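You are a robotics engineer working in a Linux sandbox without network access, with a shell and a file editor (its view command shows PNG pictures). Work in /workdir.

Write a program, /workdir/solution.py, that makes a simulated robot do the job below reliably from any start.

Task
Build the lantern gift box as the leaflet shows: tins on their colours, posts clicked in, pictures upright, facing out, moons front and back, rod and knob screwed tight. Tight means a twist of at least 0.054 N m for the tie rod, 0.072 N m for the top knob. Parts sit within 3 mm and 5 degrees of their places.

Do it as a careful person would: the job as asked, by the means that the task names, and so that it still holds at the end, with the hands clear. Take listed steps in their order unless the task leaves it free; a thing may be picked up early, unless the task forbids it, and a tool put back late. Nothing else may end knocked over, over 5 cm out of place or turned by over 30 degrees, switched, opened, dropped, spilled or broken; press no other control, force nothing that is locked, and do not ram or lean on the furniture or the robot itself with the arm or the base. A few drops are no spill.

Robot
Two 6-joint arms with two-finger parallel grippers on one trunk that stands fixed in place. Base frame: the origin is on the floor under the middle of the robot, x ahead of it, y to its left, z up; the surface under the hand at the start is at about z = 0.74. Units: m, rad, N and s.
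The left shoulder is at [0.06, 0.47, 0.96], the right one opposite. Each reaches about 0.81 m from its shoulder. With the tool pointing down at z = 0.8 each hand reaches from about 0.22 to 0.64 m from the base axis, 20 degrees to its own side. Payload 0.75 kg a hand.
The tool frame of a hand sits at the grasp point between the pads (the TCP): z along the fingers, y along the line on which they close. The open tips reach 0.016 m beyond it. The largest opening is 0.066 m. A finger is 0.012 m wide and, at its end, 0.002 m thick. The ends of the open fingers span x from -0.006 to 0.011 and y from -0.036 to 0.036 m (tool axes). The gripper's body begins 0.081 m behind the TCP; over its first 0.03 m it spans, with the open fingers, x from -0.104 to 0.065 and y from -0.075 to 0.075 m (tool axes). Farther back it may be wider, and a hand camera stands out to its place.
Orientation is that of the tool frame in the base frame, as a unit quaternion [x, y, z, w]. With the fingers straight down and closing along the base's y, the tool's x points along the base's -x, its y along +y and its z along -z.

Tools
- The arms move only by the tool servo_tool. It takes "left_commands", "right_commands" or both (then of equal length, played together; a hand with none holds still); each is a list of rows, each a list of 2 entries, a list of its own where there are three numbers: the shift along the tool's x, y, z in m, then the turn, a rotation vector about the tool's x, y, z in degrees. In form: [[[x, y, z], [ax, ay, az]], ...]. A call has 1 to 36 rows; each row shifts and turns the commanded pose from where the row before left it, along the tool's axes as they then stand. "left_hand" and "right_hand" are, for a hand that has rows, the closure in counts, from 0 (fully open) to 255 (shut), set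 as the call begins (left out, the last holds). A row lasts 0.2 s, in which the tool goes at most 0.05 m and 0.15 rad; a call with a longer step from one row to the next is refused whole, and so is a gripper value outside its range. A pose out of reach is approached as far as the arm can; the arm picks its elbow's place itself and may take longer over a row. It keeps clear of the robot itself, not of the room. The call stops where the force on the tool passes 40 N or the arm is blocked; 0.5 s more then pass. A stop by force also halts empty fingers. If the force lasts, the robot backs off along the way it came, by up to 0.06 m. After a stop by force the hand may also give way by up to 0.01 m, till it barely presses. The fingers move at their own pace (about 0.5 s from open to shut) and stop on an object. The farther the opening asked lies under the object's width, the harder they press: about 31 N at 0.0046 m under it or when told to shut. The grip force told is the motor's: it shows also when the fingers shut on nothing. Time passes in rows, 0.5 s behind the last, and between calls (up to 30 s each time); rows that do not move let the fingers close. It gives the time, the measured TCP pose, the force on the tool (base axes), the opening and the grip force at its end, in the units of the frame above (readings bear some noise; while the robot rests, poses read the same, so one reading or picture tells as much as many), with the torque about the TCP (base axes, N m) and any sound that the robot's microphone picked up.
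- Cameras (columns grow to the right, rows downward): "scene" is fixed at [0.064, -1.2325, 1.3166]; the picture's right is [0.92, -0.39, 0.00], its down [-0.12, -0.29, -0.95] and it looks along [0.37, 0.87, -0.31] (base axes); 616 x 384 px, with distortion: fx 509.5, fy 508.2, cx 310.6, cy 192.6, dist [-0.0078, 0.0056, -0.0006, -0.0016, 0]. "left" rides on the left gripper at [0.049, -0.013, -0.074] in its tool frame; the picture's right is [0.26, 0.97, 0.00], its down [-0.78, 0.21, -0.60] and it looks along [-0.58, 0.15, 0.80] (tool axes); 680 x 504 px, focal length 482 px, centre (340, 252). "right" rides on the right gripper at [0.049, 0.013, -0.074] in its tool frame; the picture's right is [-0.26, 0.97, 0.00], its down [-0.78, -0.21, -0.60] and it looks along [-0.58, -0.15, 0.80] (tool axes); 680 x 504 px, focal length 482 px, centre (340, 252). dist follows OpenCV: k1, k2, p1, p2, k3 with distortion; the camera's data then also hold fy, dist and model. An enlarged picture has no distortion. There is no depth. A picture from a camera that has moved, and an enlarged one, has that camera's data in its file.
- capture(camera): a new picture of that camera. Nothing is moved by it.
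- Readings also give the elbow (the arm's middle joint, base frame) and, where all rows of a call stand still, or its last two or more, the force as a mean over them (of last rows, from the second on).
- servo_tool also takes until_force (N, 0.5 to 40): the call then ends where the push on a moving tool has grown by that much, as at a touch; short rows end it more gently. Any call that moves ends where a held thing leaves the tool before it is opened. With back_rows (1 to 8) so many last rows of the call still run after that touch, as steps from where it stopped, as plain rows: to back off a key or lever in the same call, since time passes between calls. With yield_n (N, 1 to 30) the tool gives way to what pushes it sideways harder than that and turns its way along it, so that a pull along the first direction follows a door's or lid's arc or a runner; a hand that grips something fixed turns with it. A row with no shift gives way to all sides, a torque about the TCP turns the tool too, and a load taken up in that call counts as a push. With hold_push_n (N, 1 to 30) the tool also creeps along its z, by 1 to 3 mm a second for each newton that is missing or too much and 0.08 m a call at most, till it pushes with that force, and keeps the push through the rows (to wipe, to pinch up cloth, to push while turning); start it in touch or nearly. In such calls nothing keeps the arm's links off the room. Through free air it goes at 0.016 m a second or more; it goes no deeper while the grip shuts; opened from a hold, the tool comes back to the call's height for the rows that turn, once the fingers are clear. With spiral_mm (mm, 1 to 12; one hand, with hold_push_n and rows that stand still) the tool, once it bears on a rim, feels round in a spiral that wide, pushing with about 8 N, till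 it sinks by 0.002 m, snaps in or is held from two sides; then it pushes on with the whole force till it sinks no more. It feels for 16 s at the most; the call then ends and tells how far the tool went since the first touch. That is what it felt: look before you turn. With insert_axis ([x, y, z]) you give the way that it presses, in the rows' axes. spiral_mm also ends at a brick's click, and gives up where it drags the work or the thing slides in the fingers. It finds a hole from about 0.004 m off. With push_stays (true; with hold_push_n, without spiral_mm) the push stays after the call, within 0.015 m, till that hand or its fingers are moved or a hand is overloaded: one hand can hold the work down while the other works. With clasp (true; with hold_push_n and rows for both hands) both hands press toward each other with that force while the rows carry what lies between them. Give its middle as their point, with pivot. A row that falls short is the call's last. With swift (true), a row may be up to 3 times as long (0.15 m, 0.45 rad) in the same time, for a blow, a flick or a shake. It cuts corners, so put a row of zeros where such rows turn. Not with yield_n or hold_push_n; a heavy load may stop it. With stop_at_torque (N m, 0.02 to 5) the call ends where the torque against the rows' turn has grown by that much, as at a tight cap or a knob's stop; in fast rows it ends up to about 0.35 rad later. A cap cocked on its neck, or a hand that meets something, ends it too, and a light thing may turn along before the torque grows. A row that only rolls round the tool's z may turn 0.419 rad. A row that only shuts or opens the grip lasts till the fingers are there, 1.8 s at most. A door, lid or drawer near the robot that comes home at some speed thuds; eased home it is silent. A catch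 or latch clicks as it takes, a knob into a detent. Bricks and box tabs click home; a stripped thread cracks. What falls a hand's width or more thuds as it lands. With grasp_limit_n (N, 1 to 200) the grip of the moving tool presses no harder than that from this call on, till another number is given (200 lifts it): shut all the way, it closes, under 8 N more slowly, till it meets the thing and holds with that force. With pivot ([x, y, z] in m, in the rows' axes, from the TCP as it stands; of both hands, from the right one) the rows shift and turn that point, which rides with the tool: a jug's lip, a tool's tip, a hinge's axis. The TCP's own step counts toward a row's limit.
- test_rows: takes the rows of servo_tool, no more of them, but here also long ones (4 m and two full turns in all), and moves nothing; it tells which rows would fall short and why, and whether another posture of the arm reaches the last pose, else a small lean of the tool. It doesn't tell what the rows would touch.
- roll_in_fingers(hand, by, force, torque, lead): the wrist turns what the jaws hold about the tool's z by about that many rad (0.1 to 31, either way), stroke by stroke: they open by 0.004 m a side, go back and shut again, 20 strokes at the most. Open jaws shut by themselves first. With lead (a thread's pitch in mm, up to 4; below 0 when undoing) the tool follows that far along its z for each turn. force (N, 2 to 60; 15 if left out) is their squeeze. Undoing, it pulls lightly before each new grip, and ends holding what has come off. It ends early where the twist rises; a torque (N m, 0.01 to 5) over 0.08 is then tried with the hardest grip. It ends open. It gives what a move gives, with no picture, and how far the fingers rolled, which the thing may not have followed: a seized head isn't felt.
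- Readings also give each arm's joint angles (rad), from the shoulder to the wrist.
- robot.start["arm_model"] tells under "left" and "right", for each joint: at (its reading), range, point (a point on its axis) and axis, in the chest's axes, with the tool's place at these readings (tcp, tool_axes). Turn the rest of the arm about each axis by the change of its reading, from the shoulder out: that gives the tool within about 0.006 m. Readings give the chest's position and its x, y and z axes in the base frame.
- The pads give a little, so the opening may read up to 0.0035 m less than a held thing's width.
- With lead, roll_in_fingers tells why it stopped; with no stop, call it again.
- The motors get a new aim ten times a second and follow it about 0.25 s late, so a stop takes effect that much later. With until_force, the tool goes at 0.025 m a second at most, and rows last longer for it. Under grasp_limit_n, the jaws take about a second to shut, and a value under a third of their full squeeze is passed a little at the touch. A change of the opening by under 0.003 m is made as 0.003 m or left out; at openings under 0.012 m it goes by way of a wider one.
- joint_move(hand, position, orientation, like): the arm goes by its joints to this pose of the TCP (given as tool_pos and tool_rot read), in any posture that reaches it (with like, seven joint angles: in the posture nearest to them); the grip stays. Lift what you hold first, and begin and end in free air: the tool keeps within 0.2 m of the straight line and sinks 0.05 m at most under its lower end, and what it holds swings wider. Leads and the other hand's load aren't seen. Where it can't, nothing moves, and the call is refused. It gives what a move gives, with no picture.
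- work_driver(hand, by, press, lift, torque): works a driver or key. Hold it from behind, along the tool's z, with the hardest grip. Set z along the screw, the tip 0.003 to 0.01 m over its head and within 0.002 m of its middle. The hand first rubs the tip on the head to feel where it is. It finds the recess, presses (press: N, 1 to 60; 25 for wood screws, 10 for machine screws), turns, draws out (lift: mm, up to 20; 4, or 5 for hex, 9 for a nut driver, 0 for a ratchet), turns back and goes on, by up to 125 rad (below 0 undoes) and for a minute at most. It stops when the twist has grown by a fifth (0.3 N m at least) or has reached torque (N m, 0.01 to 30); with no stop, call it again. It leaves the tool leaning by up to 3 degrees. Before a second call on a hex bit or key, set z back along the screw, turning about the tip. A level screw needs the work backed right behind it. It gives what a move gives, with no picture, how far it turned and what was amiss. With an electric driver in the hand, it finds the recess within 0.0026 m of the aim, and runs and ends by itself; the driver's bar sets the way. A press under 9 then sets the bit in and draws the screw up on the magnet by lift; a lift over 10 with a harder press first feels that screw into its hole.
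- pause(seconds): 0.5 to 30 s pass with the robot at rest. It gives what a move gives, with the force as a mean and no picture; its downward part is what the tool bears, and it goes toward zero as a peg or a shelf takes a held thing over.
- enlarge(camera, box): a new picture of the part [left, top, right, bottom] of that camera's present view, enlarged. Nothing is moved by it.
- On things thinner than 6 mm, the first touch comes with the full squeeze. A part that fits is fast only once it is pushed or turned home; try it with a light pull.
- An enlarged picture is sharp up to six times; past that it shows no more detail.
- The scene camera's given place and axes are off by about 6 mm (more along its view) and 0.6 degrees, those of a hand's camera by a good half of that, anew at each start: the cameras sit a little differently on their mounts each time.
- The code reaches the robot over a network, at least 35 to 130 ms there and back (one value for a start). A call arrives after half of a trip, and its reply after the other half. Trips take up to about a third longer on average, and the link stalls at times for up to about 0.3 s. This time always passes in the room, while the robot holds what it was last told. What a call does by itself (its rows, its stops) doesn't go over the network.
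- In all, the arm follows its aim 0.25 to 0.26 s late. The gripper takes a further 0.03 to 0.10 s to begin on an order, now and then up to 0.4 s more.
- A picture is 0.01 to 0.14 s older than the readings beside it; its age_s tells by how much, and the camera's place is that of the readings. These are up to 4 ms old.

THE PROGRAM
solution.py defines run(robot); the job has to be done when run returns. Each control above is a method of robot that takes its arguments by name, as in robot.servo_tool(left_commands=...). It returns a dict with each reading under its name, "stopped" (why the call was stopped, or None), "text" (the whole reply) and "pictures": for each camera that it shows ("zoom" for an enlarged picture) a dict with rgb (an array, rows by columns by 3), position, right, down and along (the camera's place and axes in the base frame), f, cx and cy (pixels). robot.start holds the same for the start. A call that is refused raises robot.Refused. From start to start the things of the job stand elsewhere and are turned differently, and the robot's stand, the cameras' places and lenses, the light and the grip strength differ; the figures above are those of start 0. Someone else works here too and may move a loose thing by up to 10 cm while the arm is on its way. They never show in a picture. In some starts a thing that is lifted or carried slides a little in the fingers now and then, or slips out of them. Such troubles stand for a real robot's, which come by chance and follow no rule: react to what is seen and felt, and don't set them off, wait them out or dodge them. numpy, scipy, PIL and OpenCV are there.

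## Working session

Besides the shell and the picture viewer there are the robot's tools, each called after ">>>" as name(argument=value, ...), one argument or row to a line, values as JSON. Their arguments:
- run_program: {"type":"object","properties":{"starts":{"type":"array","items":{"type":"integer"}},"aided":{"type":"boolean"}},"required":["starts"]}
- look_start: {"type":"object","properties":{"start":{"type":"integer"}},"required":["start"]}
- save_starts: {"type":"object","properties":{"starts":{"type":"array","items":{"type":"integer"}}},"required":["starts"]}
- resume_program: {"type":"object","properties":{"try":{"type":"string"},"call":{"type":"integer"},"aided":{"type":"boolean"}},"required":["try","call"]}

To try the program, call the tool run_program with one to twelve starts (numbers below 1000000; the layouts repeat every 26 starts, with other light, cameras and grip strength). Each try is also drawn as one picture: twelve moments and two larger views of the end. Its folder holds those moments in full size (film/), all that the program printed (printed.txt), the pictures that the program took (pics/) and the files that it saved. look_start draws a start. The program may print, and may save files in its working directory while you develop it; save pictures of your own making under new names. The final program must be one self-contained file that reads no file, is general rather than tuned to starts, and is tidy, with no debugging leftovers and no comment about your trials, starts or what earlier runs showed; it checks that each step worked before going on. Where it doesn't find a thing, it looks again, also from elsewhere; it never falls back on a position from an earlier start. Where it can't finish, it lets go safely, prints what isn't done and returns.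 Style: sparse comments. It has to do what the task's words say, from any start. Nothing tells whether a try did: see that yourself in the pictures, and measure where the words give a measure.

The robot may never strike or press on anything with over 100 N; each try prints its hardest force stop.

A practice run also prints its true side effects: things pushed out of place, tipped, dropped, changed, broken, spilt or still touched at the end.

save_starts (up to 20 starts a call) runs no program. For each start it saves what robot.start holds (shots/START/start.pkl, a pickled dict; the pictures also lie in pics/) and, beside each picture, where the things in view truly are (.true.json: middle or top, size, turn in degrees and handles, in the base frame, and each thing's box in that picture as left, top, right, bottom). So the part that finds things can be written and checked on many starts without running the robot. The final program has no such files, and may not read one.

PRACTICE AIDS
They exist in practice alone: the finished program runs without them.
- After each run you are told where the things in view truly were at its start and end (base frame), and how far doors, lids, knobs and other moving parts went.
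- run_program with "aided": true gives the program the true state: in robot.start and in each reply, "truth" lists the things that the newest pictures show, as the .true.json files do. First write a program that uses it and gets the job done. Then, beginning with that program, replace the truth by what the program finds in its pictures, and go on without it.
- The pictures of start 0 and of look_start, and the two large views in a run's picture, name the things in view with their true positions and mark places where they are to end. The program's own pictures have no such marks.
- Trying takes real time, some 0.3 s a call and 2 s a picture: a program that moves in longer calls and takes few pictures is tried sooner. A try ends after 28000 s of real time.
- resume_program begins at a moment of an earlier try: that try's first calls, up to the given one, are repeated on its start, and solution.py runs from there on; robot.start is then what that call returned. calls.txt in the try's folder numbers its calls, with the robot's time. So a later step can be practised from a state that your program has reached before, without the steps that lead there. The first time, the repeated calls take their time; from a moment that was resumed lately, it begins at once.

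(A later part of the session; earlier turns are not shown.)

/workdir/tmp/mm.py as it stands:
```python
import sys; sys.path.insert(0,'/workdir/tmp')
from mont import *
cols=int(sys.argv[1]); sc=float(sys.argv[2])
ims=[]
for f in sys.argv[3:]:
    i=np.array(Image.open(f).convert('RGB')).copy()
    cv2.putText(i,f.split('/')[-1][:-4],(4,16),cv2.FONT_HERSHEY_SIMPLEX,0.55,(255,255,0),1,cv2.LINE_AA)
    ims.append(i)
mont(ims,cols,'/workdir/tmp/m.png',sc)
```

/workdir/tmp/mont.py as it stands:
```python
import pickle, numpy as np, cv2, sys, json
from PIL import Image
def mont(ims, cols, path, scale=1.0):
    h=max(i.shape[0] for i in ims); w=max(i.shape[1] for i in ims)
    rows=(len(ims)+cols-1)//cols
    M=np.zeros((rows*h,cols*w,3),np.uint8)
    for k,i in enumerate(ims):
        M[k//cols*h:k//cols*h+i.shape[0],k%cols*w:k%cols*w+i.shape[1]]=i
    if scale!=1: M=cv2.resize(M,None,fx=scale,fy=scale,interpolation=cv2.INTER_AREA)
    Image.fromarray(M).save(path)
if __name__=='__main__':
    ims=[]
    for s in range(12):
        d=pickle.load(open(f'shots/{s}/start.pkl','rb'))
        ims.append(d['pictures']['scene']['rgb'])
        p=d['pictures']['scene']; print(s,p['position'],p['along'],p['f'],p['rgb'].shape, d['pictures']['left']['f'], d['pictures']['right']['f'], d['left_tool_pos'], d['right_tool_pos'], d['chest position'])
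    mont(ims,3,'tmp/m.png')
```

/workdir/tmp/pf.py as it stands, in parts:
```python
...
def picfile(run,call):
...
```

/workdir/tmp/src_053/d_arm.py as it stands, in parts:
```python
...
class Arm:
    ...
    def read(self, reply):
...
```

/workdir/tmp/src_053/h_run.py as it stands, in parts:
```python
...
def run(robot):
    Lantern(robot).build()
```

>>> run_program(
  starts=[115,116,117,118,119,120,121,122,123,124,125,126],
)

```text
start 115: the program ran to its end; ended at 1582 s after 850 calls; force stops 0; side effects: none; picture: runs/056_start115/film.png
truly, at the start (base frame, m): lantern base middle [0.616, -0.118, 0.76], turned 177.0 degrees; tea tin middle [0.455, 0.126, 0.799], turned -90.0 degrees; tea tin middle [0.455, 0.262, 0.799], turned -90.0 degrees; tea tin middle [0.455, 0.058, 0.799], turned -90.0 degrees; tea tin middle [0.455, 0.194, 0.799], turned -90.0 degrees; moon panel middle [0.61, 0.228, 0.815], turned -90.0 degrees; blossom panel middle [0.61, 0.092, 0.815], turned -90.0 degrees; moon panel middle [0.673, 0.228, 0.815], turned -90.0 degrees; blossom panel middle [0.673, 0.092, 0.815], turned -90.0 degrees; large roof middle [0.625, -0.343, 0.775], turned -89.0 degrees; small roof middle [0.44, -0.27, 0.766], turned 84.0 degrees; corner post middle [0.53, 0.212, 0.825], turned -90.0 degrees; corner post middle [0.53, 0.16, 0.825], turned -90.0 degrees; corner post middle [0.53, 0.108, 0.825], turned -90.0 degrees; corner post middle [0.53, 0.056, 0.825], turned -90.0 degrees; tie rod middle [0.53, 0.264, 0.852], turned -90.0 degrees
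truly, at the end (base frame, m): lantern base middle [0.28, 0.006, 0.76], turned 179.0 degrees; moon panel middle [0.278, -0.06, 0.836], turned -1.0 degrees; moon panel middle [0.281, 0.072, 0.836], turned 179.0 degrees; blossom panel middle [0.214, 0.006, 0.836], turned -91.0 degrees; large roof middle [0.279, 0.005, 0.92], turned -1.0 degrees; small roof middle [0.279, 0.005, 0.958], turned 179.0 degrees; corner post middle [0.213, -0.059, 0.83], turned 89.0 degrees; corner post middle [0.345, -0.061, 0.83], turned -90.0 degrees; corner post middle [0.215, 0.073, 0.83], turned -91.0 degrees; corner post middle [0.347, 0.071, 0.83], turned 179.0 degrees; top knob middle [0.28, 0.006, 0.994], turned 37.0 degrees; orange t-shirt middle [0.471, 0.618, 0.776], its own corners (two of the hem, then the upper outer ends) [[0.475, 0.539, 0.745], [0.467, 0.611, 0.745], [0.569, 0.667, 0.745], [0.394, 0.563, 0.745]], the middle of its top edge [0.493, 0.702, 0.749], 20% lying open; roof board middle [0.56, -0.344, 0.747], turned -89.0 degrees; garment tub middle [0.48, 0.615, 0.782], turned 0.0 degrees

start 116: the program ran to its end; ended at 1620 s after 862 calls; force stops 0; side effects: none; picture: runs/056_start116/film.png
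truly, at the start (base frame, m): lantern base middle [0.492, -0.101, 0.76], turned -102.0 degrees; tea tin middle [0.468, 0.124, 0.799], turned -88.0 degrees; tea tin middle [0.462, 0.259, 0.799], turned -88.0 degrees; tea tin middle [0.471, 0.056, 0.799], turned -88.0 degrees; tea tin middle [0.465, 0.191, 0.799], turned -88.0 degrees; moon panel middle [0.619, 0.232, 0.815], turned -88.0 degrees; blossom panel middle [0.625, 0.096, 0.815], turned -88.0 degrees; moon panel middle [0.681, 0.235, 0.815], turned -88.0 degrees; blossom panel middle [0.687, 0.099, 0.815], turned -88.0 degrees; large roof middle [0.593, -0.395, 0.775], turned 89.0 degrees; small roof middle [0.425, -0.298, 0.766], turned 99.0 degrees; corner post middle [0.539, 0.213, 0.825], turned -88.0 degrees; corner post middle [0.542, 0.161, 0.825], turned -88.0 degrees; corner post middle [0.544, 0.109, 0.825], turned -88.0 degrees; corner post middle [0.546, 0.057, 0.825], turned -88.0 degrees; tie rod middle [0.537, 0.265, 0.852], turned -88.0 degrees
truly, at the end (base frame, m): lantern base middle [0.274, 0.006, 0.76], turned -90.0 degrees; blossom panel middle [0.275, -0.059, 0.836], turned 0.0 degrees; blossom panel middle [0.274, 0.072, 0.836], turned -180.0 degrees; large roof middle [0.274, 0.006, 0.92], turned -180.0 degrees; small roof middle [0.273, 0.006, 0.958], turned -178.0 degrees; corner post middle [0.208, -0.06, 0.83], turned 91.0 degrees; corner post middle [0.34, -0.06, 0.83], turned -180.0 degrees; corner post middle [0.207, 0.072, 0.83], turned 180.0 degrees; corner post middle [0.339, 0.073, 0.83], turned -180.0 degrees; top knob middle [0.274, 0.006, 0.994], turned -68.0 degrees; orange t-shirt middle [0.471, 0.618, 0.776], its own corners (two of the hem, then the upper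 outer ends) [[0.475, 0.539, 0.745], [0.467, 0.611, 0.745], [0.569, 0.667, 0.745], [0.394, 0.563, 0.745]], the middle of its top edge [0.493, 0.702, 0.749], 20% lying open; roof board middle [0.558, -0.364, 0.747], turned -91.0 degrees; garment tub middle [0.48, 0.615, 0.782], turned 0.0 degrees

start 117: the program ran to its end; ended at 1720 s after 933 calls; force stops 0; side effects: none; picture: runs/056_start117/film.png
truly, at the start (base frame, m): lantern base middle [0.492, -0.108, 0.76], turned 11.0 degrees; tea tin middle [0.468, 0.118, 0.799], turned -84.0 degrees; tea tin middle [0.454, 0.253, 0.799], turned -84.0 degrees; tea tin middle [0.474, 0.05, 0.799], turned -84.0 degrees; tea tin middle [0.461, 0.185, 0.799], turned -84.0 degrees; moon panel middle [0.612, 0.234, 0.815], turned -84.0 degrees; blossom panel middle [0.625, 0.099, 0.815], turned -84.0 degrees; moon panel middle [0.674, 0.24, 0.815], turned -84.0 degrees; blossom panel middle [0.688, 0.105, 0.815], turned -84.0 degrees; large roof middle [0.625, -0.344, 0.775], turned -90.0 degrees; small roof middle [0.426, -0.327, 0.766], turned 176.0 degrees; corner post middle [0.534, 0.211, 0.825], turned -84.0 degrees; corner post middle [0.539, 0.159, 0.825], turned -84.0 degrees; corner post middle [0.544, 0.107, 0.825], turned -84.0 degrees; corner post middle [0.549, 0.055, 0.825], turned -84.0 degrees; tie rod middle [0.529, 0.262, 0.852], turned -84.0 degrees
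truly, at the end (base frame, m): lantern base middle [0.289, 0.0, 0.76], turned -1.0 degrees; moon panel middle [0.288, -0.066, 0.836], turned -1.0 degrees; moon panel middle [0.291, 0.066, 0.836], turned 179.0 degrees; blossom panel middle [0.222, 0.001, 0.836], turned -91.0 degrees; large roof middle [0.288, -0.001, 0.92], turned -1.0 degrees; small roof middle [0.288, 0.0, 0.958], turned -92.0 degrees; corner post middle [0.221, -0.065, 0.83], turned 89.0 degrees; corner post middle [0.353, -0.068, 0.83], turned -90.0 degrees; corner post middle [0.224, 0.067, 0.83], turned -91.0 degrees; corner post middle [0.356, 0.064, 0.83], turned -92.0 degrees; top knob middle [0.289, 0.0, 0.994], turned -175.0 degrees; orange t-shirt middle [0.471, 0.618, 0.776], its own corners (two of the hem, then the upper outer ends) [[0.475, 0.539, 0.745], [0.467, 0.611, 0.745], [0.569, 0.667, 0.745], [0.394, 0.563, 0.745]], the middle of its top edge [0.493, 0.702, 0.749], 20% lying open; garment tub middle [0.48, 0.615, 0.782], turned 0.0 degrees; roof board middle [0.56, -0.345, 0.747], turned -90.0 degrees

start 118: the program ran to its end; ended at 1656 s after 916 calls; force stops 0; side effects: none; picture: runs/056_start118/film.png
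truly, at the start (base frame, m): lantern base middle [0.5, -0.122, 0.76], turned 83.0 degrees; tea tin middle [0.47, 0.128, 0.799], turned -94.0 degrees; tea tin middle [0.479, 0.264, 0.799], turned -94.0 degrees; tea tin middle [0.465, 0.06, 0.799], turned -94.0 degrees; tea tin middle [0.474, 0.196, 0.799], turned -94.0 degrees; moon panel middle [0.631, 0.219, 0.815], turned -94.0 degrees; blossom panel middle [0.622, 0.083, 0.815], turned -94.0 degrees; moon panel middle [0.694, 0.215, 0.815], turned -94.0 degrees; blossom panel middle [0.685, 0.079, 0.815], turned -94.0 degrees; large roof middle [0.623, -0.366, 0.775], turned -95.0 degrees; small roof middle [0.457, -0.31, 0.766], turned -95.0 degrees; corner post middle [0.551, 0.209, 0.825], turned -94.0 degrees; corner post middle [0.547, 0.157, 0.825], turned -94.0 degrees; corner post middle [0.543, 0.105, 0.825], turned -94.0 degrees; corner post middle [0.54, 0.053, 0.825], turned -94.0 degrees; tie rod middle [0.554, 0.26, 0.852], turned -94.0 degrees
truly, at the end (base frame, m): lantern base middle [0.28, 0.002, 0.76], turned 89.0 degrees; blossom panel middle [0.279, -0.064, 0.836], turned -1.0 degrees; moon panel middle [0.214, 0.004, 0.836], turned -91.0 degrees; blossom panel middle [0.281, 0.068, 0.836], turned 179.0 degrees; large roof middle [0.28, 0.002, 0.92], turned -2.0 degrees; small roof middle [0.279, 0.003, 0.958], turned -1.0 degrees; corner post middle [0.213, -0.063, 0.83], turned 88.0 degrees; corner post middle [0.345, -0.065, 0.83], turned -91.0 degrees; corner post middle [0.215, 0.069, 0.83], turned 178.0 degrees; corner post middle [0.347, 0.067, 0.83], turned 178.0 degrees; top knob middle [0.28, 0.002, 0.994], turned 9.0 degrees; orange t-shirt middle [0.471, 0.618, 0.776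], its own corners (two of the hem, then the upper outer ends) [[0.475, 0.539, 0.745], [0.467, 0.611, 0.745], [0.569, 0.667, 0.745], [0.394, 0.563, 0.745]], the middle of its top edge [0.493, 0.702, 0.749], 20% lying open; garment tub middle [0.48, 0.615, 0.782], turned 0.0 degrees; roof board middle [0.558, -0.361, 0.747], turned -95.0 degrees

start 119: the program ran to its end; ended at 1710 s after 946 calls; force stops 0; side effects: none; picture: runs/056_start119/film.png
truly, at the start (base frame, m): lantern base middle [0.559, -0.065, 0.76], turned -93.0 degrees; tea tin middle [0.466, 0.17, 0.799], turned -90.0 degrees; tea tin middle [0.465, 0.306, 0.799], turned -90.0 degrees; tea tin middle [0.466, 0.102, 0.799], turned -90.0 degrees; tea tin middle [0.466, 0.238, 0.799], turned -90.0 degrees; moon panel middle [0.621, 0.273, 0.815], turned -90.0 degrees; blossom panel middle [0.621, 0.137, 0.815], turned -90.0 degrees; moon panel middle [0.683, 0.273, 0.815], turned -90.0 degrees; blossom panel middle [0.684, 0.137, 0.815], turned -90.0 degrees; large roof middle [0.623, -0.322, 0.775], turned -95.0 degrees; small roof middle [0.435, -0.245, 0.766], turned -24.0 degrees; corner post middle [0.541, 0.256, 0.825], turned -90.0 degrees; corner post middle [0.541, 0.204, 0.825], turned -90.0 degrees; corner post middle [0.541, 0.152, 0.825], turned -90.0 degrees; corner post middle [0.541, 0.1, 0.825], turned -90.0 degrees; tie rod middle [0.54, 0.308, 0.852], turned -90.0 degrees
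truly, at the end (base frame, m): lantern base middle [0.281, 0.0, 0.76], turned -94.0 degrees; blossom panel middle [0.276, -0.066, 0.836], turned -4.0 degrees; blossom panel middle [0.286, 0.066, 0.836], turned 176.0 degrees; large roof middle [0.281, 0.001, 0.92], turned -5.0 degrees; small roof middle [0.28, 0.001, 0.958], turned -5.0 degrees; corner post middle [0.211, -0.061, 0.83], turned 86.0 degrees; corner post middle [0.342, -0.07, 0.83], turned -94.0 degrees; corner post middle [0.352, 0.061, 0.83], turned 176.0 degrees; top knob middle [0.281, 0.001, 0.994], turned 152.0 degrees; roof board middle [0.558, -0.316, 0.747], turned -95.0 degrees; orange t-shirt middle [0.471, 0.668, 0.776], its own corners (two of the hem, then the upper outer ends) [[0.475, 0.589, 0.745], [0.467, 0.661, 0.745], [0.569, 0.717, 0.745], [0.394, 0.613, 0.745]], the middle of its top edge [0.493, 0.752, 0.749], 20% lying open

start 120: the program ran to its end; ended at 266 s after 150 calls; force stops 0; side effects: none; picture: runs/056_start120/film.png
truly, at the start (base frame, m): lantern base middle [0.548, -0.067, 0.76], turned -159.0 degrees; tea tin middle [0.455, 0.176, 0.799], turned -90.0 degrees; tea tin middle [0.455, 0.312, 0.799], turned -90.0 degrees; tea tin middle [0.455, 0.108, 0.799], turned -90.0 degrees; tea tin middle [0.455, 0.244, 0.799], turned -90.0 degrees; moon panel middle [0.61, 0.278, 0.815], turned -90.0 degrees; blossom panel middle [0.61, 0.142, 0.815], turned -90.0 degrees; moon panel middle [0.673, 0.278, 0.815], turned -90.0 degrees; blossom panel middle [0.673, 0.142, 0.815], turned -90.0 degrees; large roof middle [0.626, -0.321, 0.775], turned -93.0 degrees; small roof middle [0.459, -0.269, 0.766], turned -93.0 degrees; corner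 post middle [0.53, 0.262, 0.825], turned -90.0 degrees; corner post middle [0.53, 0.21, 0.825], turned -90.0 degrees; corner post middle [0.53, 0.158, 0.825], turned -90.0 degrees; corner post middle [0.53, 0.106, 0.825], turned -90.0 degrees; tie rod middle [0.53, 0.314, 0.852], turned -90.0 degrees
truly, at the end (base frame, m): lantern base middle [0.289, 0.001, 0.76], turned 179.0 degrees; tea tin middle [0.482, 0.152, 0.787], turned -128.0 degrees; tea tin middle [0.261, 0.03, 0.8], turned -92.0 degrees; tea tin middle [0.455, 0.108, 0.799], turned -90.0 degrees; tea tin middle [0.455, 0.244, 0.799], turned -90.0 degrees; moon panel middle [0.61, 0.278, 0.815], turned -90.0 degrees; blossom panel middle [0.61, 0.142, 0.815], turned -90.0 degrees; moon panel middle [0.673, 0.278, 0.815], turned -90.0 degrees; blossom panel middle [0.673, 0.142, 0.815], turned -90.0 degrees; large roof middle [0.626, -0.321, 0.775], turned -93.0 degrees; small roof middle [0.459, -0.269, 0.766], turned -93.0 degrees; corner post middle [0.53, 0.262, 0.825], turned -90.0 degrees; corner post middle [0.53, 0.21, 0.825], turned -90.0 degrees; corner post middle [0.542, 0.158, 0.826], turned -90.0 degrees; corner post middle [0.53, 0.106, 0.825], turned -90.0 degrees; tie rod middle [0.53, 0.314, 0.852], turned -90.0 degrees
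Stopped because the tin isn't where it was. Not done: the green tin, the purple tin, the white tin, post 1, post 2, post 3, post 4, the tie rod, panel 1, panel 2, panel 3, panel 4, the large roof, the small roof, the top knob, putting the rack back.

start 121: the program ran to its end; ended at 1197 s after 659 calls; force stops 0; side effects: none; picture: runs/056_start121/film.png
truly, at the start (base frame, m): lantern base middle [0.527, -0.011, 0.76], turned -103.0 degrees; tea tin middle [0.446, 0.222, 0.799], turned -92.0 degrees; tea tin middle [0.451, 0.358, 0.799], turned -92.0 degrees; tea tin middle [0.443, 0.154, 0.799], turned -92.0 degrees; tea tin middle [0.448, 0.29, 0.799], turned -92.0 degrees; moon panel middle [0.605, 0.318, 0.815], turned -92.0 degrees; blossom panel middle [0.599, 0.182, 0.815], turned -92.0 degrees; moon panel middle [0.667, 0.315, 0.815], turned -92.0 degrees; blossom panel middle [0.662, 0.179, 0.815], turned -92.0 degrees; large roof middle [0.64, -0.245, 0.775], turned -90.0 degrees; small roof middle [0.424, -0.194, 0.766], turned 87.0 degrees; corner post middle [0.524, 0.305, 0.825], turned -92.0 degrees; corner post middle [0.522, 0.253, 0.825], turned -92.0 degrees; corner post middle [0.52, 0.201, 0.825], turned -92.0 degrees; corner post middle [0.518, 0.149, 0.825], turned -92.0 degrees; tie rod middle [0.526, 0.357, 0.852], turned -92.0 degrees
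truly, at the end (base frame, m): tea tin middle [0.251, 0.029, 0.8], turned -91.0 degrees; moon panel middle [0.345, -0.004, 0.836], turned 89.0 degrees; blossom panel middle [0.278, -0.068, 0.836], turned -1.0 degrees; moon panel middle [0.213, -0.001, 0.836], turned -91.0 degrees; blossom panel middle [0.281, 0.276, 0.741], turned 4.0 degrees; large roof middle [0.64, -0.245, 0.775], turned -90.0 degrees; small roof middle [0.424, -0.194, 0.766], turned 87.0 degrees; corner post middle [0.212, -0.066, 0.83], turned 89.0 degrees; corner post middle [0.215, 0.066, 0.83], turned -92.0 degrees; corner post middle [0.347, 0.063, 0.83], turned -91.0 degrees; top knob middle [0.458, -0.385, 0.754], turned 9.0 degrees; lantern parts stand middle [0.539, 0.241, 0.753], turned -78.0 degrees
Stopped because the panel isn't where it was. Not done: panel 4, the large roof, the small roof, the top knob, putting the rack back.

start 122: the program ran to its end; ended at 1708 s after 918 calls; force stops 0; side effects: none; picture: runs/056_start122/film.png
truly, at the start (base frame, m): lantern base middle [0.523, 0.002, 0.76], turned -176.0 degrees; tea tin middle [0.459, 0.224, 0.799], turned -89.0 degrees; tea tin middle [0.455, 0.36, 0.799], turned -89.0 degrees; tea tin middle [0.461, 0.156, 0.799], turned -89.0 degrees; tea tin middle [0.457, 0.292, 0.799], turned -89.0 degrees; moon panel middle [0.611, 0.33, 0.815], turned -89.0 degrees; blossom panel middle [0.615, 0.194, 0.815], turned -89.0 degrees; moon panel middle [0.674, 0.331, 0.815], turned -89.0 degrees; blossom panel middle [0.677, 0.195, 0.815], turned -89.0 degrees; large roof middle [0.64, -0.245, 0.775], turned -90.0 degrees; small roof middle [0.437, -0.19, 0.766], turned -120.0 degrees; corner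 post middle [0.532, 0.312, 0.825], turned -89.0 degrees; corner post middle [0.533, 0.26, 0.825], turned -89.0 degrees; corner post middle [0.534, 0.208, 0.825], turned -89.0 degrees; corner post middle [0.536, 0.156, 0.825], turned -89.0 degrees; tie rod middle [0.53, 0.364, 0.852], turned -89.0 degrees
truly, at the end (base frame, m): lantern base middle [0.267, 0.003, 0.76], turned 179.0 degrees; moon panel middle [0.268, 0.07, 0.836], turned 179.0 degrees; blossom panel middle [0.201, 0.004, 0.836], turned -91.0 degrees; large roof middle [0.268, 0.003, 0.92], turned -1.0 degrees; small roof middle [0.268, 0.004, 0.958], turned -90.0 degrees; corner post middle [0.2, -0.062, 0.83], turned 89.0 degrees; corner post middle [0.202, 0.07, 0.83], turned -91.0 degrees; corner post middle [0.334, 0.068, 0.83], turned -91.0 degrees; top knob middle [0.267, 0.003, 0.994], turned 45.0 degrees; lantern parts stand middle [0.56, 0.259, 0.753], turned -89.0 degrees

start 123: the program ran to its end; ended at 1786 s after 917 calls; force stops 0; side effects: none; picture: runs/056_start123/film.png
truly, at the start (base frame, m): lantern base middle [0.53, -0.021, 0.76], turned -73.0 degrees; tea tin middle [0.451, 0.223, 0.799], turned -93.0 degrees; tea tin middle [0.459, 0.359, 0.799], turned -93.0 degrees; tea tin middle [0.447, 0.156, 0.799], turned -93.0 degrees; tea tin middle [0.455, 0.291, 0.799], turned -93.0 degrees; moon panel middle [0.612, 0.316, 0.815], turned -93.0 degrees; blossom panel middle [0.604, 0.18, 0.815], turned -93.0 degrees; moon panel middle [0.675, 0.312, 0.815], turned -93.0 degrees; blossom panel middle [0.666, 0.176, 0.815], turned -93.0 degrees; large roof middle [0.64, -0.245, 0.775], turned -90.0 degrees; small roof middle [0.47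, -0.203, 0.766], turned -90.0 degrees; corner post middle [0.531, 0.305, 0.825], turned -93.0 degrees; corner post middle [0.528, 0.253, 0.825], turned -93.0 degrees; corner post middle [0.525, 0.201, 0.825], turned -93.0 degrees; corner post middle [0.522, 0.149, 0.825], turned -93.0 degrees; tie rod middle [0.534, 0.357, 0.852], turned -93.0 degrees
truly, at the end (base frame, m): lantern base middle [0.28, 0.002, 0.76], turned -90.0 degrees; blossom panel middle [0.28, -0.063, 0.836], turned 0.0 degrees; moon panel middle [0.214, 0.002, 0.836], turned -90.0 degrees; blossom panel middle [0.281, 0.069, 0.836], turned 180.0 degrees; large roof middle [0.281, 0.003, 0.92], turned 0.0 degrees; small roof middle [0.281, 0.003, 0.958], turned 0.0 degrees; corner post middle [0.214, -0.064, 0.83], turned 90.0 degrees; corner post middle [0.346, -0.064, 0.83], turned 89.0 degrees; corner post middle [0.214, 0.068, 0.83], turned -90.0 degrees; corner post middle [0.346, 0.068, 0.83], turned -90.0 degrees; top knob middle [0.28, 0.002, 0.994], turned 68.0 degrees; lantern parts stand middle [0.556, 0.252, 0.753], turned -92.0 degrees

start 124: the program ran to its end; ended at 1566 s after 835 calls; force stops 0; side effects: none; picture: runs/056_start124/film.png
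truly, at the start (base frame, m): lantern base middle [0.492, -0.057, 0.76], turned -67.0 degrees; tea tin middle [0.455, 0.176, 0.799], turned -90.0 degrees; tea tin middle [0.455, 0.312, 0.799], turned -90.0 degrees; tea tin middle [0.455, 0.108, 0.799], turned -90.0 degrees; tea tin middle [0.455, 0.244, 0.799], turned -90.0 degrees; moon panel middle [0.61, 0.278, 0.815], turned -90.0 degrees; blossom panel middle [0.61, 0.142, 0.815], turned -90.0 degrees; moon panel middle [0.673, 0.278, 0.815], turned -90.0 degrees; blossom panel middle [0.673, 0.142, 0.815], turned -90.0 degrees; large roof middle [0.64, -0.295, 0.775], turned -90.0 degrees; small roof middle [0.47, -0.253, 0.766], turned -90.0 degrees; corner post middle [0.53, 0.262, 0.825], turned -90.0 degrees; corner post middle [0.53, 0.21, 0.825], turned -90.0 degrees; corner post middle [0.53, 0.158, 0.825], turned -90.0 degrees; corner post middle [0.53, 0.106, 0.825], turned -90.0 degrees; tie rod middle [0.53, 0.314, 0.852], turned -90.0 degrees
truly, at the end (base frame, m): lantern base middle [0.28, 0.004, 0.76], turned -90.0 degrees; blossom panel middle [0.281, -0.061, 0.836], turned 0.0 degrees; moon panel middle [0.214, 0.004, 0.836], turned -90.0 degrees; blossom panel middle [0.281, 0.071, 0.836], turned -180.0 degrees; large roof middle [0.28, 0.005, 0.92], turned 0.0 degrees; small roof middle [0.28, 0.005, 0.958], turned 0.0 degrees; corner post middle [0.214, -0.062, 0.83], turned 90.0 degrees; corner post middle [0.346, -0.062, 0.83], turned -90.0 degrees; corner post middle [0.214, 0.07, 0.83], turned -91.0 degrees; corner post middle [0.346, 0.07, 0.83], turned -90.0 degrees; top knob middle [0.28, 0.004, 0.994], turned -28.0 degrees; roof board middle [0.575, -0.295, 0.747], turned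 -90.0 degrees; orange t-shirt middle [0.471, 0.668, 0.776], its own corners (two of the hem, then the upper outer ends) [[0.475, 0.589, 0.745], [0.467, 0.661, 0.745], [0.569, 0.717, 0.745], [0.394, 0.613, 0.745]], the middle of its top edge [0.493, 0.752, 0.749], 20% lying open

start 125: the program ran to its end; ended at 449 s after 255 calls; force stops 0; side effects: none; picture: runs/056_start125/film.png
truly, at the start (base frame, m): lantern base middle [0.534, -0.019, 0.76], turned 15.0 degrees; tea tin middle [0.443, 0.227, 0.799], turned -93.0 degrees; tea tin middle [0.45, 0.363, 0.799], turned -93.0 degrees; tea tin middle [0.439, 0.159, 0.799], turned -93.0 degrees; tea tin middle [0.446, 0.295, 0.799], turned -93.0 degrees; moon panel middle [0.603, 0.321, 0.815], turned -93.0 degrees; blossom panel middle [0.595, 0.185, 0.815], turned -93.0 degrees; moon panel middle [0.666, 0.317, 0.815], turned -93.0 degrees; blossom panel middle [0.658, 0.181, 0.815], turned -93.0 degrees; large roof middle [0.64, -0.245, 0.775], turned -90.0 degrees; small roof middle [0.428, -0.222, 0.766], turned -124.0 degrees; corner post middle [0.522, 0.309, 0.825], turned -93.0 degrees; corner post middle [0.519, 0.257, 0.825], turned -93.0 degrees; corner post middle [0.516, 0.205, 0.825], turned -93.0 degrees; corner post middle [0.513, 0.153, 0.825], turned -93.0 degrees; tie rod middle [0.525, 0.361, 0.852], turned -93.0 degrees
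truly, at the end (base frame, m): lantern base middle [0.281, 0.005, 0.76], turned -1.0 degrees; tea tin middle [0.252, -0.025, 0.8], turned -90.0 degrees; tea tin middle [0.31, -0.025, 0.8], turned -92.0 degrees; tea tin middle [0.462, 0.164, 0.787], turned -79.0 degrees; tea tin middle [0.253, 0.033, 0.8], turned -134.0 degrees; moon panel middle [0.603, 0.321, 0.815], turned -93.0 degrees; blossom panel middle [0.595, 0.185, 0.815], turned -93.0 degrees; moon panel middle [0.666, 0.317, 0.815], turned -93.0 degrees; blossom panel middle [0.658, 0.181, 0.815], turned -93.0 degrees; large roof middle [0.64, -0.245, 0.775], turned -90.0 degrees; small roof middle [0.428, -0.222, 0.766], turned -124.0 degrees; corner post middle [0.522, 0.309, 0.825], turned -93.0 degrees; corner post middle [0.519, 0.257, 0.825], turned -93.0 degrees; corner post middle [0.516, 0.205, 0.825], turned -93.0 degrees; corner post middle [0.526, 0.152, 0.826], turned -93.0 degrees; tie rod middle [0.525, 0.361, 0.852], turned -93.0 degrees
Stopped because the tin isn't where it was. Not done: the white tin, post 1, post 2, post 3, post 4, the tie rod, panel 1, panel 2, panel 3, panel 4, the large roof, the small roof, the top knob, putting the rack back.

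start 126: the program ran to its end; ended at 1972 s after 1027 calls; force stops 0; side effects: none; picture: runs/056_start126/film.png
truly, at the start (base frame, m): lantern base middle [0.572, -0.053, 0.76], turned -93.0 degrees; tea tin middle [0.472, 0.165, 0.799], turned -90.0 degrees; tea tin middle [0.473, 0.301, 0.799], turned -90.0 degrees; tea tin middle [0.471, 0.097, 0.799], turned -90.0 degrees; tea tin middle [0.472, 0.233, 0.799], turned -90.0 degrees; moon panel middle [0.628, 0.265, 0.815], turned -90.0 degrees; blossom panel middle [0.627, 0.129, 0.815], turned -90.0 degrees; moon panel middle [0.69, 0.265, 0.815], turned -90.0 degrees; blossom panel middle [0.689, 0.129, 0.815], turned -90.0 degrees; large roof middle [0.622, -0.364, 0.775], turned -12.0 degrees; small roof middle [0.431, -0.3, 0.766], turned -97.0 degrees; corner post middle [0.547, 0.25, 0.825], turned -90.0 degrees; corner post middle [0.547, 0.198, 0.825], turned -90.0 degrees; corner post middle [0.547, 0.146, 0.825], turned -90.0 degrees; corner post middle [0.546, 0.094, 0.825], turned -90.0 degrees; tie rod middle [0.548, 0.302, 0.852], turned -90.0 degrees
truly, at the end (base frame, m): lantern base middle [0.279, 0.003, 0.76], turned -89.0 degrees; blossom panel middle [0.281, -0.062, 0.836], turned 1.0 degrees; moon panel middle [0.214, 0.003, 0.836], turned -89.0 degrees; blossom panel middle [0.278, 0.07, 0.836], turned -179.0 degrees; large roof middle [0.28, 0.002, 0.92], turned 91.0 degrees; small roof middle [0.28, 0.002, 0.958], turned 1.0 degrees; corner post middle [0.215, -0.064, 0.83], turned 91.0 degrees; corner post middle [0.347, -0.061, 0.83], turned -178.0 degrees; corner post middle [0.212, 0.068, 0.83], turned -88.0 degrees; corner post middle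 [0.344, 0.07, 0.83], turned -179.0 degrees; top knob middle [0.279, 0.003, 0.994], turned -63.0 degrees; orange t-shirt middle [0.47, 0.668, 0.776], its own corners (two of the hem, then the upper outer ends) [[0.475, 0.589, 0.745], [0.467, 0.661, 0.745], [0.569, 0.718, 0.745], [0.394, 0.613, 0.745]], the middle of its top edge [0.493, 0.752, 0.749], 20% lying open; roof board middle [0.575, -0.295, 0.747], turned -90.0 degrees; garment tub middle [0.48, 0.665, 0.782], turned 0.0 degrees
```

```bash
cd /workdir; for d in runs/056_start*; do echo "== $d"; grep RETRY $d/log.txt | cut -c1-200; done; echo; tail -n 60 runs/056_start120/log.txt | cut -c1-260 | head -36
```

```text
== runs/056_start115
== runs/056_start116
[96] RETRY the tin has slid in the fingers ['place_tin:1984', 'lead_in:1956', 'mind:1877']
[138] RETRY the tin has slid in the fingers ['place_tin:1984', 'lead_in:1956', 'mind:1877']
== runs/056_start117
[552] RETRY the panel isn't where it was ['place_panel:2166', 'take:1853', 'grasp:1834', 'confirm:1552']
[710] RETRY the small roof doesn't settle ['place_roof:2218']
== runs/056_start118
== runs/056_start119
[321] RETRY the post doesn't go in ['place_post:2002', 'lead_in:1974']
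[673] RETRY the panel has slid in the fingers ['place_panel:2177', 'slot_panel:2141', 'mind:1877']
== runs/056_start120
[93] RETRY the tin slipped from the fingers ['place_tin:1983', 'hold:1864', 'take:1856', 'lift:972', 'follow:934', 'send:910', 'call:901']
[103] RETRY the tin isn't where it was ['recover:2294', 'find_part:1585', 'confirm:1552']
[110] RETRY the tin isn't where it was ['recover:2294', 'find_part:1585', 'confirm:1552']
[117] RETRY the tin isn't where it was ['recover:2294', 'find_part:1585', 'confirm:1552']
[124] RETRY the tin isn't where it was ['recover:2294', 'find_part:1585', 'confirm:1552']
[131] RETRY the tin isn't where it was ['recover:2294', 'find_part:1585', 'confirm:1552']
[138] RETRY the tin isn't where it was ['recover:2294', 'find_part:1585', 'confirm:1552']
[145] RETRY the tin isn't where it was ['recover:2294', 'find_part:1585', 'confirm:1552']
== runs/056_start121
[603] RETRY the panel slipped from the fingers ['place_panel:2176', 'regrip:1886', 'travel:1218', 'follow:934', 'send:910', 'call:901']
[612] RETRY the panel isn't where it was ['recover:2294', 'find_part:1585', 'confirm:1552']
[619] RETRY the panel isn't where it was ['recover:2294', 'find_part:1585', 'confirm:1552']
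[626] RETRY the panel isn't where it was ['recover:2294', 'find_part:1585', 'confirm:1552']
[633] RETRY the panel isn't where it was ['recover:2294', 'find_part:1585', 'confirm:1552']
[640] RETRY the panel isn't where it was ['recover:2294', 'find_part:1585', 'confirm:1552']
[647] RETRY the panel isn't where it was ['recover:2294', 'find_part:1585', 'confirm:1552']
[654] RETRY the panel isn't where it was ['recover:2294', 'find_part:1585', 'confirm:1552']
== runs/056_start122
[60] RETRY the base isn't where it was ['place_base:1790', 'slide:1746', 'confirm:1552']
== runs/056_start123
[638] RETRY the panel has slid in the fingers ['place_panel:2177', 'slot_panel:2141', 'mind:1877']
== runs/056_start124
== runs/056_start125
[170] RETRY a tin doesn't sink into its well ['place_tin:1989']
[198] RETRY the tin slipped from the fingers ['place_tin:1983', 'hold:1864', 'take:1856', 'lift:972', 'follow:934', 'send:910', 'call:901']
[208] RETRY the tin isn't where it was ['recover:2294', 'find_part:1585', 'confirm:1552']
[215] RETRY the tin isn't where it was ['recover:2294', 'find_part:1585', 'confirm:1552']
[222] RETRY the tin isn't where it was ['recover:2294', 'find_part:1585', 'confirm:1552']
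[229] RETRY the tin isn't where it was ['recover:2294', 'find_part:1585', 'confirm:1552']
[236] RETRY the tin isn't where it was ['recover:2294', 'find_part:1585', 'confirm:1552']
[243] RETRY the tin isn't where it was ['recover:2294', 'find_part:1585', 'confirm:1552']
[250] RETRY the tin isn't where it was ['recover:2294', 'find_part:1585', 'confirm:1552']
== runs/056_start126
[185] RETRY the tin has slid in the fingers ['place_tin:1984', 'lead_in:1956', 'mind:1877']
[320] RETRY the post isn't in its place ['place_post:2013', 'release:1921']
[745] RETRY the small roof isn't where it was ['place_roof:2189', 'hold:1864', 'take:1853', 'grasp:1834', 'confirm:1552']
[841] RETRY the knob slipped from the fingers ['place_knob:2259', 'hold:1864', 'take:1856', 'lift:972', 'follow:934', 'send:910', 'call:901']

[101]    viewpoint 0.82 False [[ 0.7  -0.34 -0.63]
 [ 0.26  0.27  0.97]]
[103]    rack 983 0.7 [0.32 0.39 0.09 0.02 0.03 0.07]
[103]    confirm tin (64, 0.3333333333333333) [ 1.48 -3.91 -0.03  0.03 -0.02  0.  ]
[103] RETRY the tin isn't where it was ['recover:2294', 'find_part:1585', 'confirm:1552']
[106]    viewpoint 0.95 False [[ 0.58 -0.13 -0.8 ]
 [ 0.28  0.27  1.13]]
[108]    candidate rack 0.56 [0.51 0.22 0.74] 5
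[108]    sight left rack 836 0.68 [ 7.87 -4.6   0.42  0.09 -0.21 -5.  ]
[108]    viewpoint 0.82 False [[ 0.71 -0.32 -0.63]
 [ 0.26  0.26  0.97]]
[110]    rack 973 0.7 [ 0.15  0.08 -0.    0.02  0.02  0.04]
[110]    confirm tin (49, 0.2538860103626943) [ 1.25 -3.9   0.07  0.    0.1   0.  ]
[110] RETRY the tin isn't where it was ['recover:2294', 'find_part:1585', 'confirm:1552']
[113]    viewpoint 0.95 False [[ 0.59  0.02 -0.8 ]
 [ 0.27  0.21  1.13]]
[115]    candidate rack 0.6 [0.51 0.21 0.74] 0
[115]    sight left rack 857 0.69 [ 8.42  2.   -0.09  0.02 -0.01 -0.01]
[115]    viewpoint 0.82 False [[ 0.77 -0.13 -0.63]
 [ 0.25  0.21  0.97]]
[117]    rack 970 0.7 [-0.6  -0.05  0.42 -0.02  0.03  0.05]
[117]    confirm tin (55, 0.28061224489795916) [-1.8   1.29 -0.02 -0.01 -0.18  0.  ]
[117] RETRY the tin isn't where it was ['recover:2294', 'find_part:1585', 'confirm:1552']
[120]    viewpoint 0.95 False [[ 0.59 -0.03 -0.8 ]
 [ 0.27  0.22  1.13]]
[122]    candidate rack 0.56 [0.53 0.21 0.74] 0
[122]    sight left rack 831 0.68 [-3.75  2.12  0.44 -0.04 -0.2  -0.03]
[122]    viewpoint 0.82 False [[ 0.75 -0.19 -0.63]
 [ 0.25  0.23  0.97]]
[124]    rack 957 0.7 [0.44 0.02 0.41 0.   0.03 0.02]
[124]    confirm tin (44, 0.22797927461139897) [ 0.55 -1.45  0.2   0.05  0.09  0.  ]
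[124] RETRY the tin isn't where it was ['recover:2294', 'find_part:1585', 'confirm:1552']
[127]    viewpoint 0.95 False [[ 0.51 -0.31 -0.8 ]
 [ 0.31  0.34  1.13]]
[129]    candidate rack 0.57 [0.53 0.22 0.74] 0
[129]    sight left rack 818 0.63 [-4.3  -3.82 -0.08  0.08 -0.07 -0.08]
```

```bash
cd /workdir && grep -n "STEP 7" -A22 runs/056_start125/log.txt | cut -c1-260; echo; grep -n "STEP 16" -A40 runs/056_start121/log.txt | cut -c1-260
```

```text
182:[189] STEP 7 the white tin
183-[189]    choose tin (-27, 7.0, 164) pick z [ 0.09 -0.   -1.  ] at [ 0.  0. 62.]
184-[192]    rack 865 0.95 [-0.1  -0.34  0.07 -0.04 -0.01 -0.09]
185-[192]    confirm tin (150, 0.7731958762886598) [-0.24 -0.08  0.13 -0.04  0.1  -0.  ]
186-[195]       settle 3 [-0.04  3.18 -1.76] [0.21 0.43 0.25]
187-[196]       settle 0 [-0.11  0.69  0.1 ] [-0.22 -0.21  0.18]
188-[197]    gripped 38.9 [ 0.83  0.22  0.96 -0.25  0.1   0.02]
189-[198]     left servo_tool STOP stopped in row 6 (left hand): the held thing left the tool; the commanded pose is now the measured one 
190-[198] RETRY the tin slipped from the fingers ['place_tin:1983', 'hold:1864', 'take:1856', 'lift:972', 'follow:934', 'send:910', 'call:901']
191-[204]    viewpoint 0.95 False [[ 0.59 -0.11 -0.8 ]
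192- [ 0.27  0.3   1.13]]
193-[206]    candidate rack 0.5 [0.52 0.25 0.74] 2
194-[206]    sight left rack 695 0.69 [ 2.34  1.46 -0.3   0.11 -0.18 -4.96]
195-[206]    viewpoint 0.82 False [[ 0.69 -0.37 -0.63]
196- [ 0.26  0.25  0.97]]
197-[208]    rack 523 0.6 [ 0.09  0.9   0.35 -0.01  0.02 -0.06]
198-[208]    confirm tin (34, 0.16585365853658537) [-4.66 -1.45 -0.04 -0.05 -0.02  0.  ]
199-[208] RETRY the tin isn't where it was ['recover:2294', 'find_part:1585', 'confirm:1552']
200-[211]    viewpoint 0.95 False [[ 0.55 -0.24 -0.8 ]
201- [ 0.29  0.36  1.13]]
202-[213]    candidate rack 0.51 [0.52 0.25 0.74] 7
203-[213]    sight left rack 714 0.68 [ 1.9   0.89  0.23  0.07 -0.12 -9.95]
204-[213]    viewpoint 0.82 False [[ 0.58 -0.52 -0.63]

428:[577] STEP 16 panel 4
429-[577]    hold left [-74.2   68.    34.46] [ 0.17  0.   -0.98]
430-[581]    confirm rack (317, 1.0) [-0.44  3.62  0.76  0.05 -0.05  0.08]
431-[583]       settle 2 [-0.93 -0.   -0.88] [-0.03  0.09 -0.33]
432-[584]       settle 0 [-0.27  1.12  0.21] [ 0.29 -0.04 -0.36]
433-[585] pinch 0.0248 [-1.39  1.69  7.71]
434-[586] dragged None [-3.81  5.51  4.54] [-0.65 -3.32  0.31] [-0.73  0.11  1.31]
435-[590]    viewpoint 0.95 False [[ 0.58 -0.13 -0.8 ]
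436- [ 0.27  0.29  1.13]]
437-[592]    sight left rack 423 0.98 [-0.21  0.1   0.29 -0.04 -0.01 -0.55]
438-[592]    rack at [509.62 235.25 741.07] 11.636184113895128 for [512.92 237.26] 14.999999999999998
439-[592]    choose panel (-1, 7.0, 6) pick z [ 0.14 -0.69 -0.71] at [  0.  40. 112.]
440-[595]    rack 58 1.0 [ 1.4  -2.56  0.11 -0.01 -0.   -0.23]
441-[595]    confirm panel (111, 0.9024390243902439) [-0.21 -0.17  0.18  0.    0.21 -0.21]
442-[598]       settle 3 [ 1.07  1.34 -0.16] [ 0.06 -0.18  0.41]
443-[600]       settle 1 [ 1.13 -0.44  1.36] [ 0.21 -0.22 -0.01]
444-[601]    gripped 1.7999999999999998 [ 1.12  0.27  0.37 -0.1  -0.22 -0.33]
445-[602]    side [0.28 0.06 0.77] [  0. -15. 112.] [-0.    0.42 -0.91]
446-[602]    spot [0.29 0.22 0.74] 90.0
447-[603]     left servo_tool STOP stopped in row 30 (left hand): the held thing left the tool; the commanded pose is now the measured one 
448-[603] RETRY the panel slipped from the fingers ['place_panel:2176', 'regrip:1886', 'travel:1218', 'follow:934', 'send:910', 'call:901']
449-[608]    viewpoint 0.95 False [[ 0.58 -0.13 -0.8 ]
450- [ 0.27  0.29  1.13]]
451-[610]    sight left rack 413 0.99 [-0.48 -0.05 -0.15  0.01  0.07 -0.04]
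452-[610]    viewpoint 0.8 False [[ 0.76 -0.18 -0.63]
453- [ 0.46  0.24  0.98]]
454-[612]    rack 97 1.0 [ 2.23 -1.35  0.08  0.   -0.    0.04]
455-[612]    confirm panel (30, 0.07518796992481203) [ 0.05 -0.31 -0.05  0.06 -0.03 -0.03]
456-[612] RETRY the panel isn't where it was ['recover:2294', 'find_part:1585', 'confirm:1552']
457-[615]    viewpoint 0.95 False [[ 0.57 -0.16 -0.8 ]
458- [ 0.27  0.3   1.13]]
459-[617]    sight left rack 424 0.99 [ 1.19  1.62  0.45 -0.03  0.05  0.01]
460-[617]    viewpoint 0.8 False [[ 0.75 -0.22 -0.63]
461- [ 0.47  0.25  0.98]]
462-[619]    rack 94 1.0 [ 2.18 -1.71  0.08  0.   -0.   -0.1 ]
463-[619]    confirm panel (35, 0.08951406649616368) [ 0.29  0.55  0.05  0.09 -0.79 -0.61]
464-[619] RETRY the panel isn't where it was ['recover:2294', 'find_part:1585', 'confirm:1552']
465-[622]    viewpoint 0.95 False [[ 0.59  0.05 -0.8 ]
466- [ 0.26  0.22  1.13]]
467-[624]    sight left rack 411 0.99 [-1.78  1.    0.38 -0.   -0.02  0.  ]
468-[624]    viewpoint 0.8 False [[ 0.78  0.05 -0.63]
```

```bash
cd /workdir && cat tmp/pf.py; python - <<'E'
import sys; sys.path.insert(0,'tmp')
exec(open('tmp/pf.py').read())
import subprocess
fs=[picfile('056_start120',c) for c in (103,108)]+[picfile('056_start125',c) for c in (208,213)]
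print(fs)
subprocess.run(['python','tmp/mm.py','2','1']+fs)
E
grep -l "slipped" runs/0[45]*/log.txt | while read f; do echo $f $(grep -c . $f); grep "slipped\|held thing left" $f | cut -c1-200; done
```

```text
import sys,glob,os
def picfile(run,call):
    d='/workdir/runs/'+run+'/'
    L=[l.split() for l in open(d+'calls.txt') if l[0].isdigit()]
    files=sorted((f for f in glob.glob(d+'pics/*.png') if not os.path.basename(f).startswith('000_')),key=lambda f:int(os.path.basename(f).split('_')[0]))
    k=0
    for w in L:
        if w[3]=='capture':
            if int(w[0])==call: return files[k]
            k+=1
if __name__=='__main__':
    for c in sys.argv[2:]: print(picfile(sys.argv[1],int(c)))
['/workdir/runs/056_start120/pics/127_left.png', '/workdir/runs/056_start120/pics/133_left.png', '/workdir/runs/056_start125/pics/244_left.png', '/workdir/runs/056_start125/pics/249_left.png']
runs/047_start60/log.txt 426
[565]     left servo_tool STOP stopped in row 3 (left hand): the held thing left the tool; the commanded pose is now the measured one 
<run_path>.Lost: the panel slipped from the fingers
runs/047_start66/log.txt 413
[543]     left servo_tool STOP stopped in row 3 (left hand): the held thing left the tool; the commanded pose is now the measured one 
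<run_path>.Lost: the panel slipped from the fingers
runs/047_start67/log.txt 402
[517]     left servo_tool STOP stopped in row 3 (left hand): the held thing left the tool; the commanded pose is now the measured one 
<run_path>.Lost: the panel slipped from the fingers
runs/049_start29/log.txt 209
[161] RETRY the tin slipped from the fingers ['place_tin:1865', 'hold:1769', 'regrip:1799', 'grip:938', 'send:853', 'call:844']
runs/049_start60/log.txt 861
[759]     right servo_tool STOP stopped in row 8 (right hand): the held thing left the tool; the commanded pose is now the measured one 
[759] RETRY the large roof slipped from the fingers ['place_roof:2068', 'hold:1766', 'take:1758', 'move:909', 'follow:877', 'send:853', 'call:844']
runs/050_start70/log.txt 482
[553]     left servo_tool STOP stopped in row 34 (left hand): the held thing left the tool; the commanded pose is now the measured one heard: thud
[553] RETRY the panel slipped from the fingers ['place_panel:2124', 'regrip:1846', 'travel:1192', 'follow:923', 'send:899', 'call:890']
runs/056_start120/log.txt 174
[93]     left servo_tool STOP stopped in row 5 (left hand): the held thing left the tool; the commanded pose is now the measured one 
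[93] RETRY the tin slipped from the fingers ['place_tin:1983', 'hold:1864', 'take:1856', 'lift:972', 'follow:934', 'send:910', 'call:901']
runs/056_start121/log.txt 505
[603]     left servo_tool STOP stopped in row 30 (left hand): the held thing left the tool; the commanded pose is now the measured one 
[603] RETRY the panel slipped from the fingers ['place_panel:2176', 'regrip:1886', 'travel:1218', 'follow:934', 'send:910', 'call:901']
runs/056_start125/log.txt 254
[198]     left servo_tool STOP stopped in row 6 (left hand): the held thing left the tool; the commanded pose is now the measured one 
[198] RETRY the tin slipped from the fingers ['place_tin:1983', 'hold:1864', 'take:1856', 'lift:972', 'follow:934', 'send:910', 'call:901']
runs/056_start126/log.txt 727
[841]     right servo_tool STOP stopped in row 6 (right hand): the held thing left the tool; the commanded pose is now the measured one 
[841] RETRY the knob slipped from the fingers ['place_knob:2259', 'hold:1864', 'take:1856', 'lift:972', 'follow:934', 'send:910', 'call:901']
```

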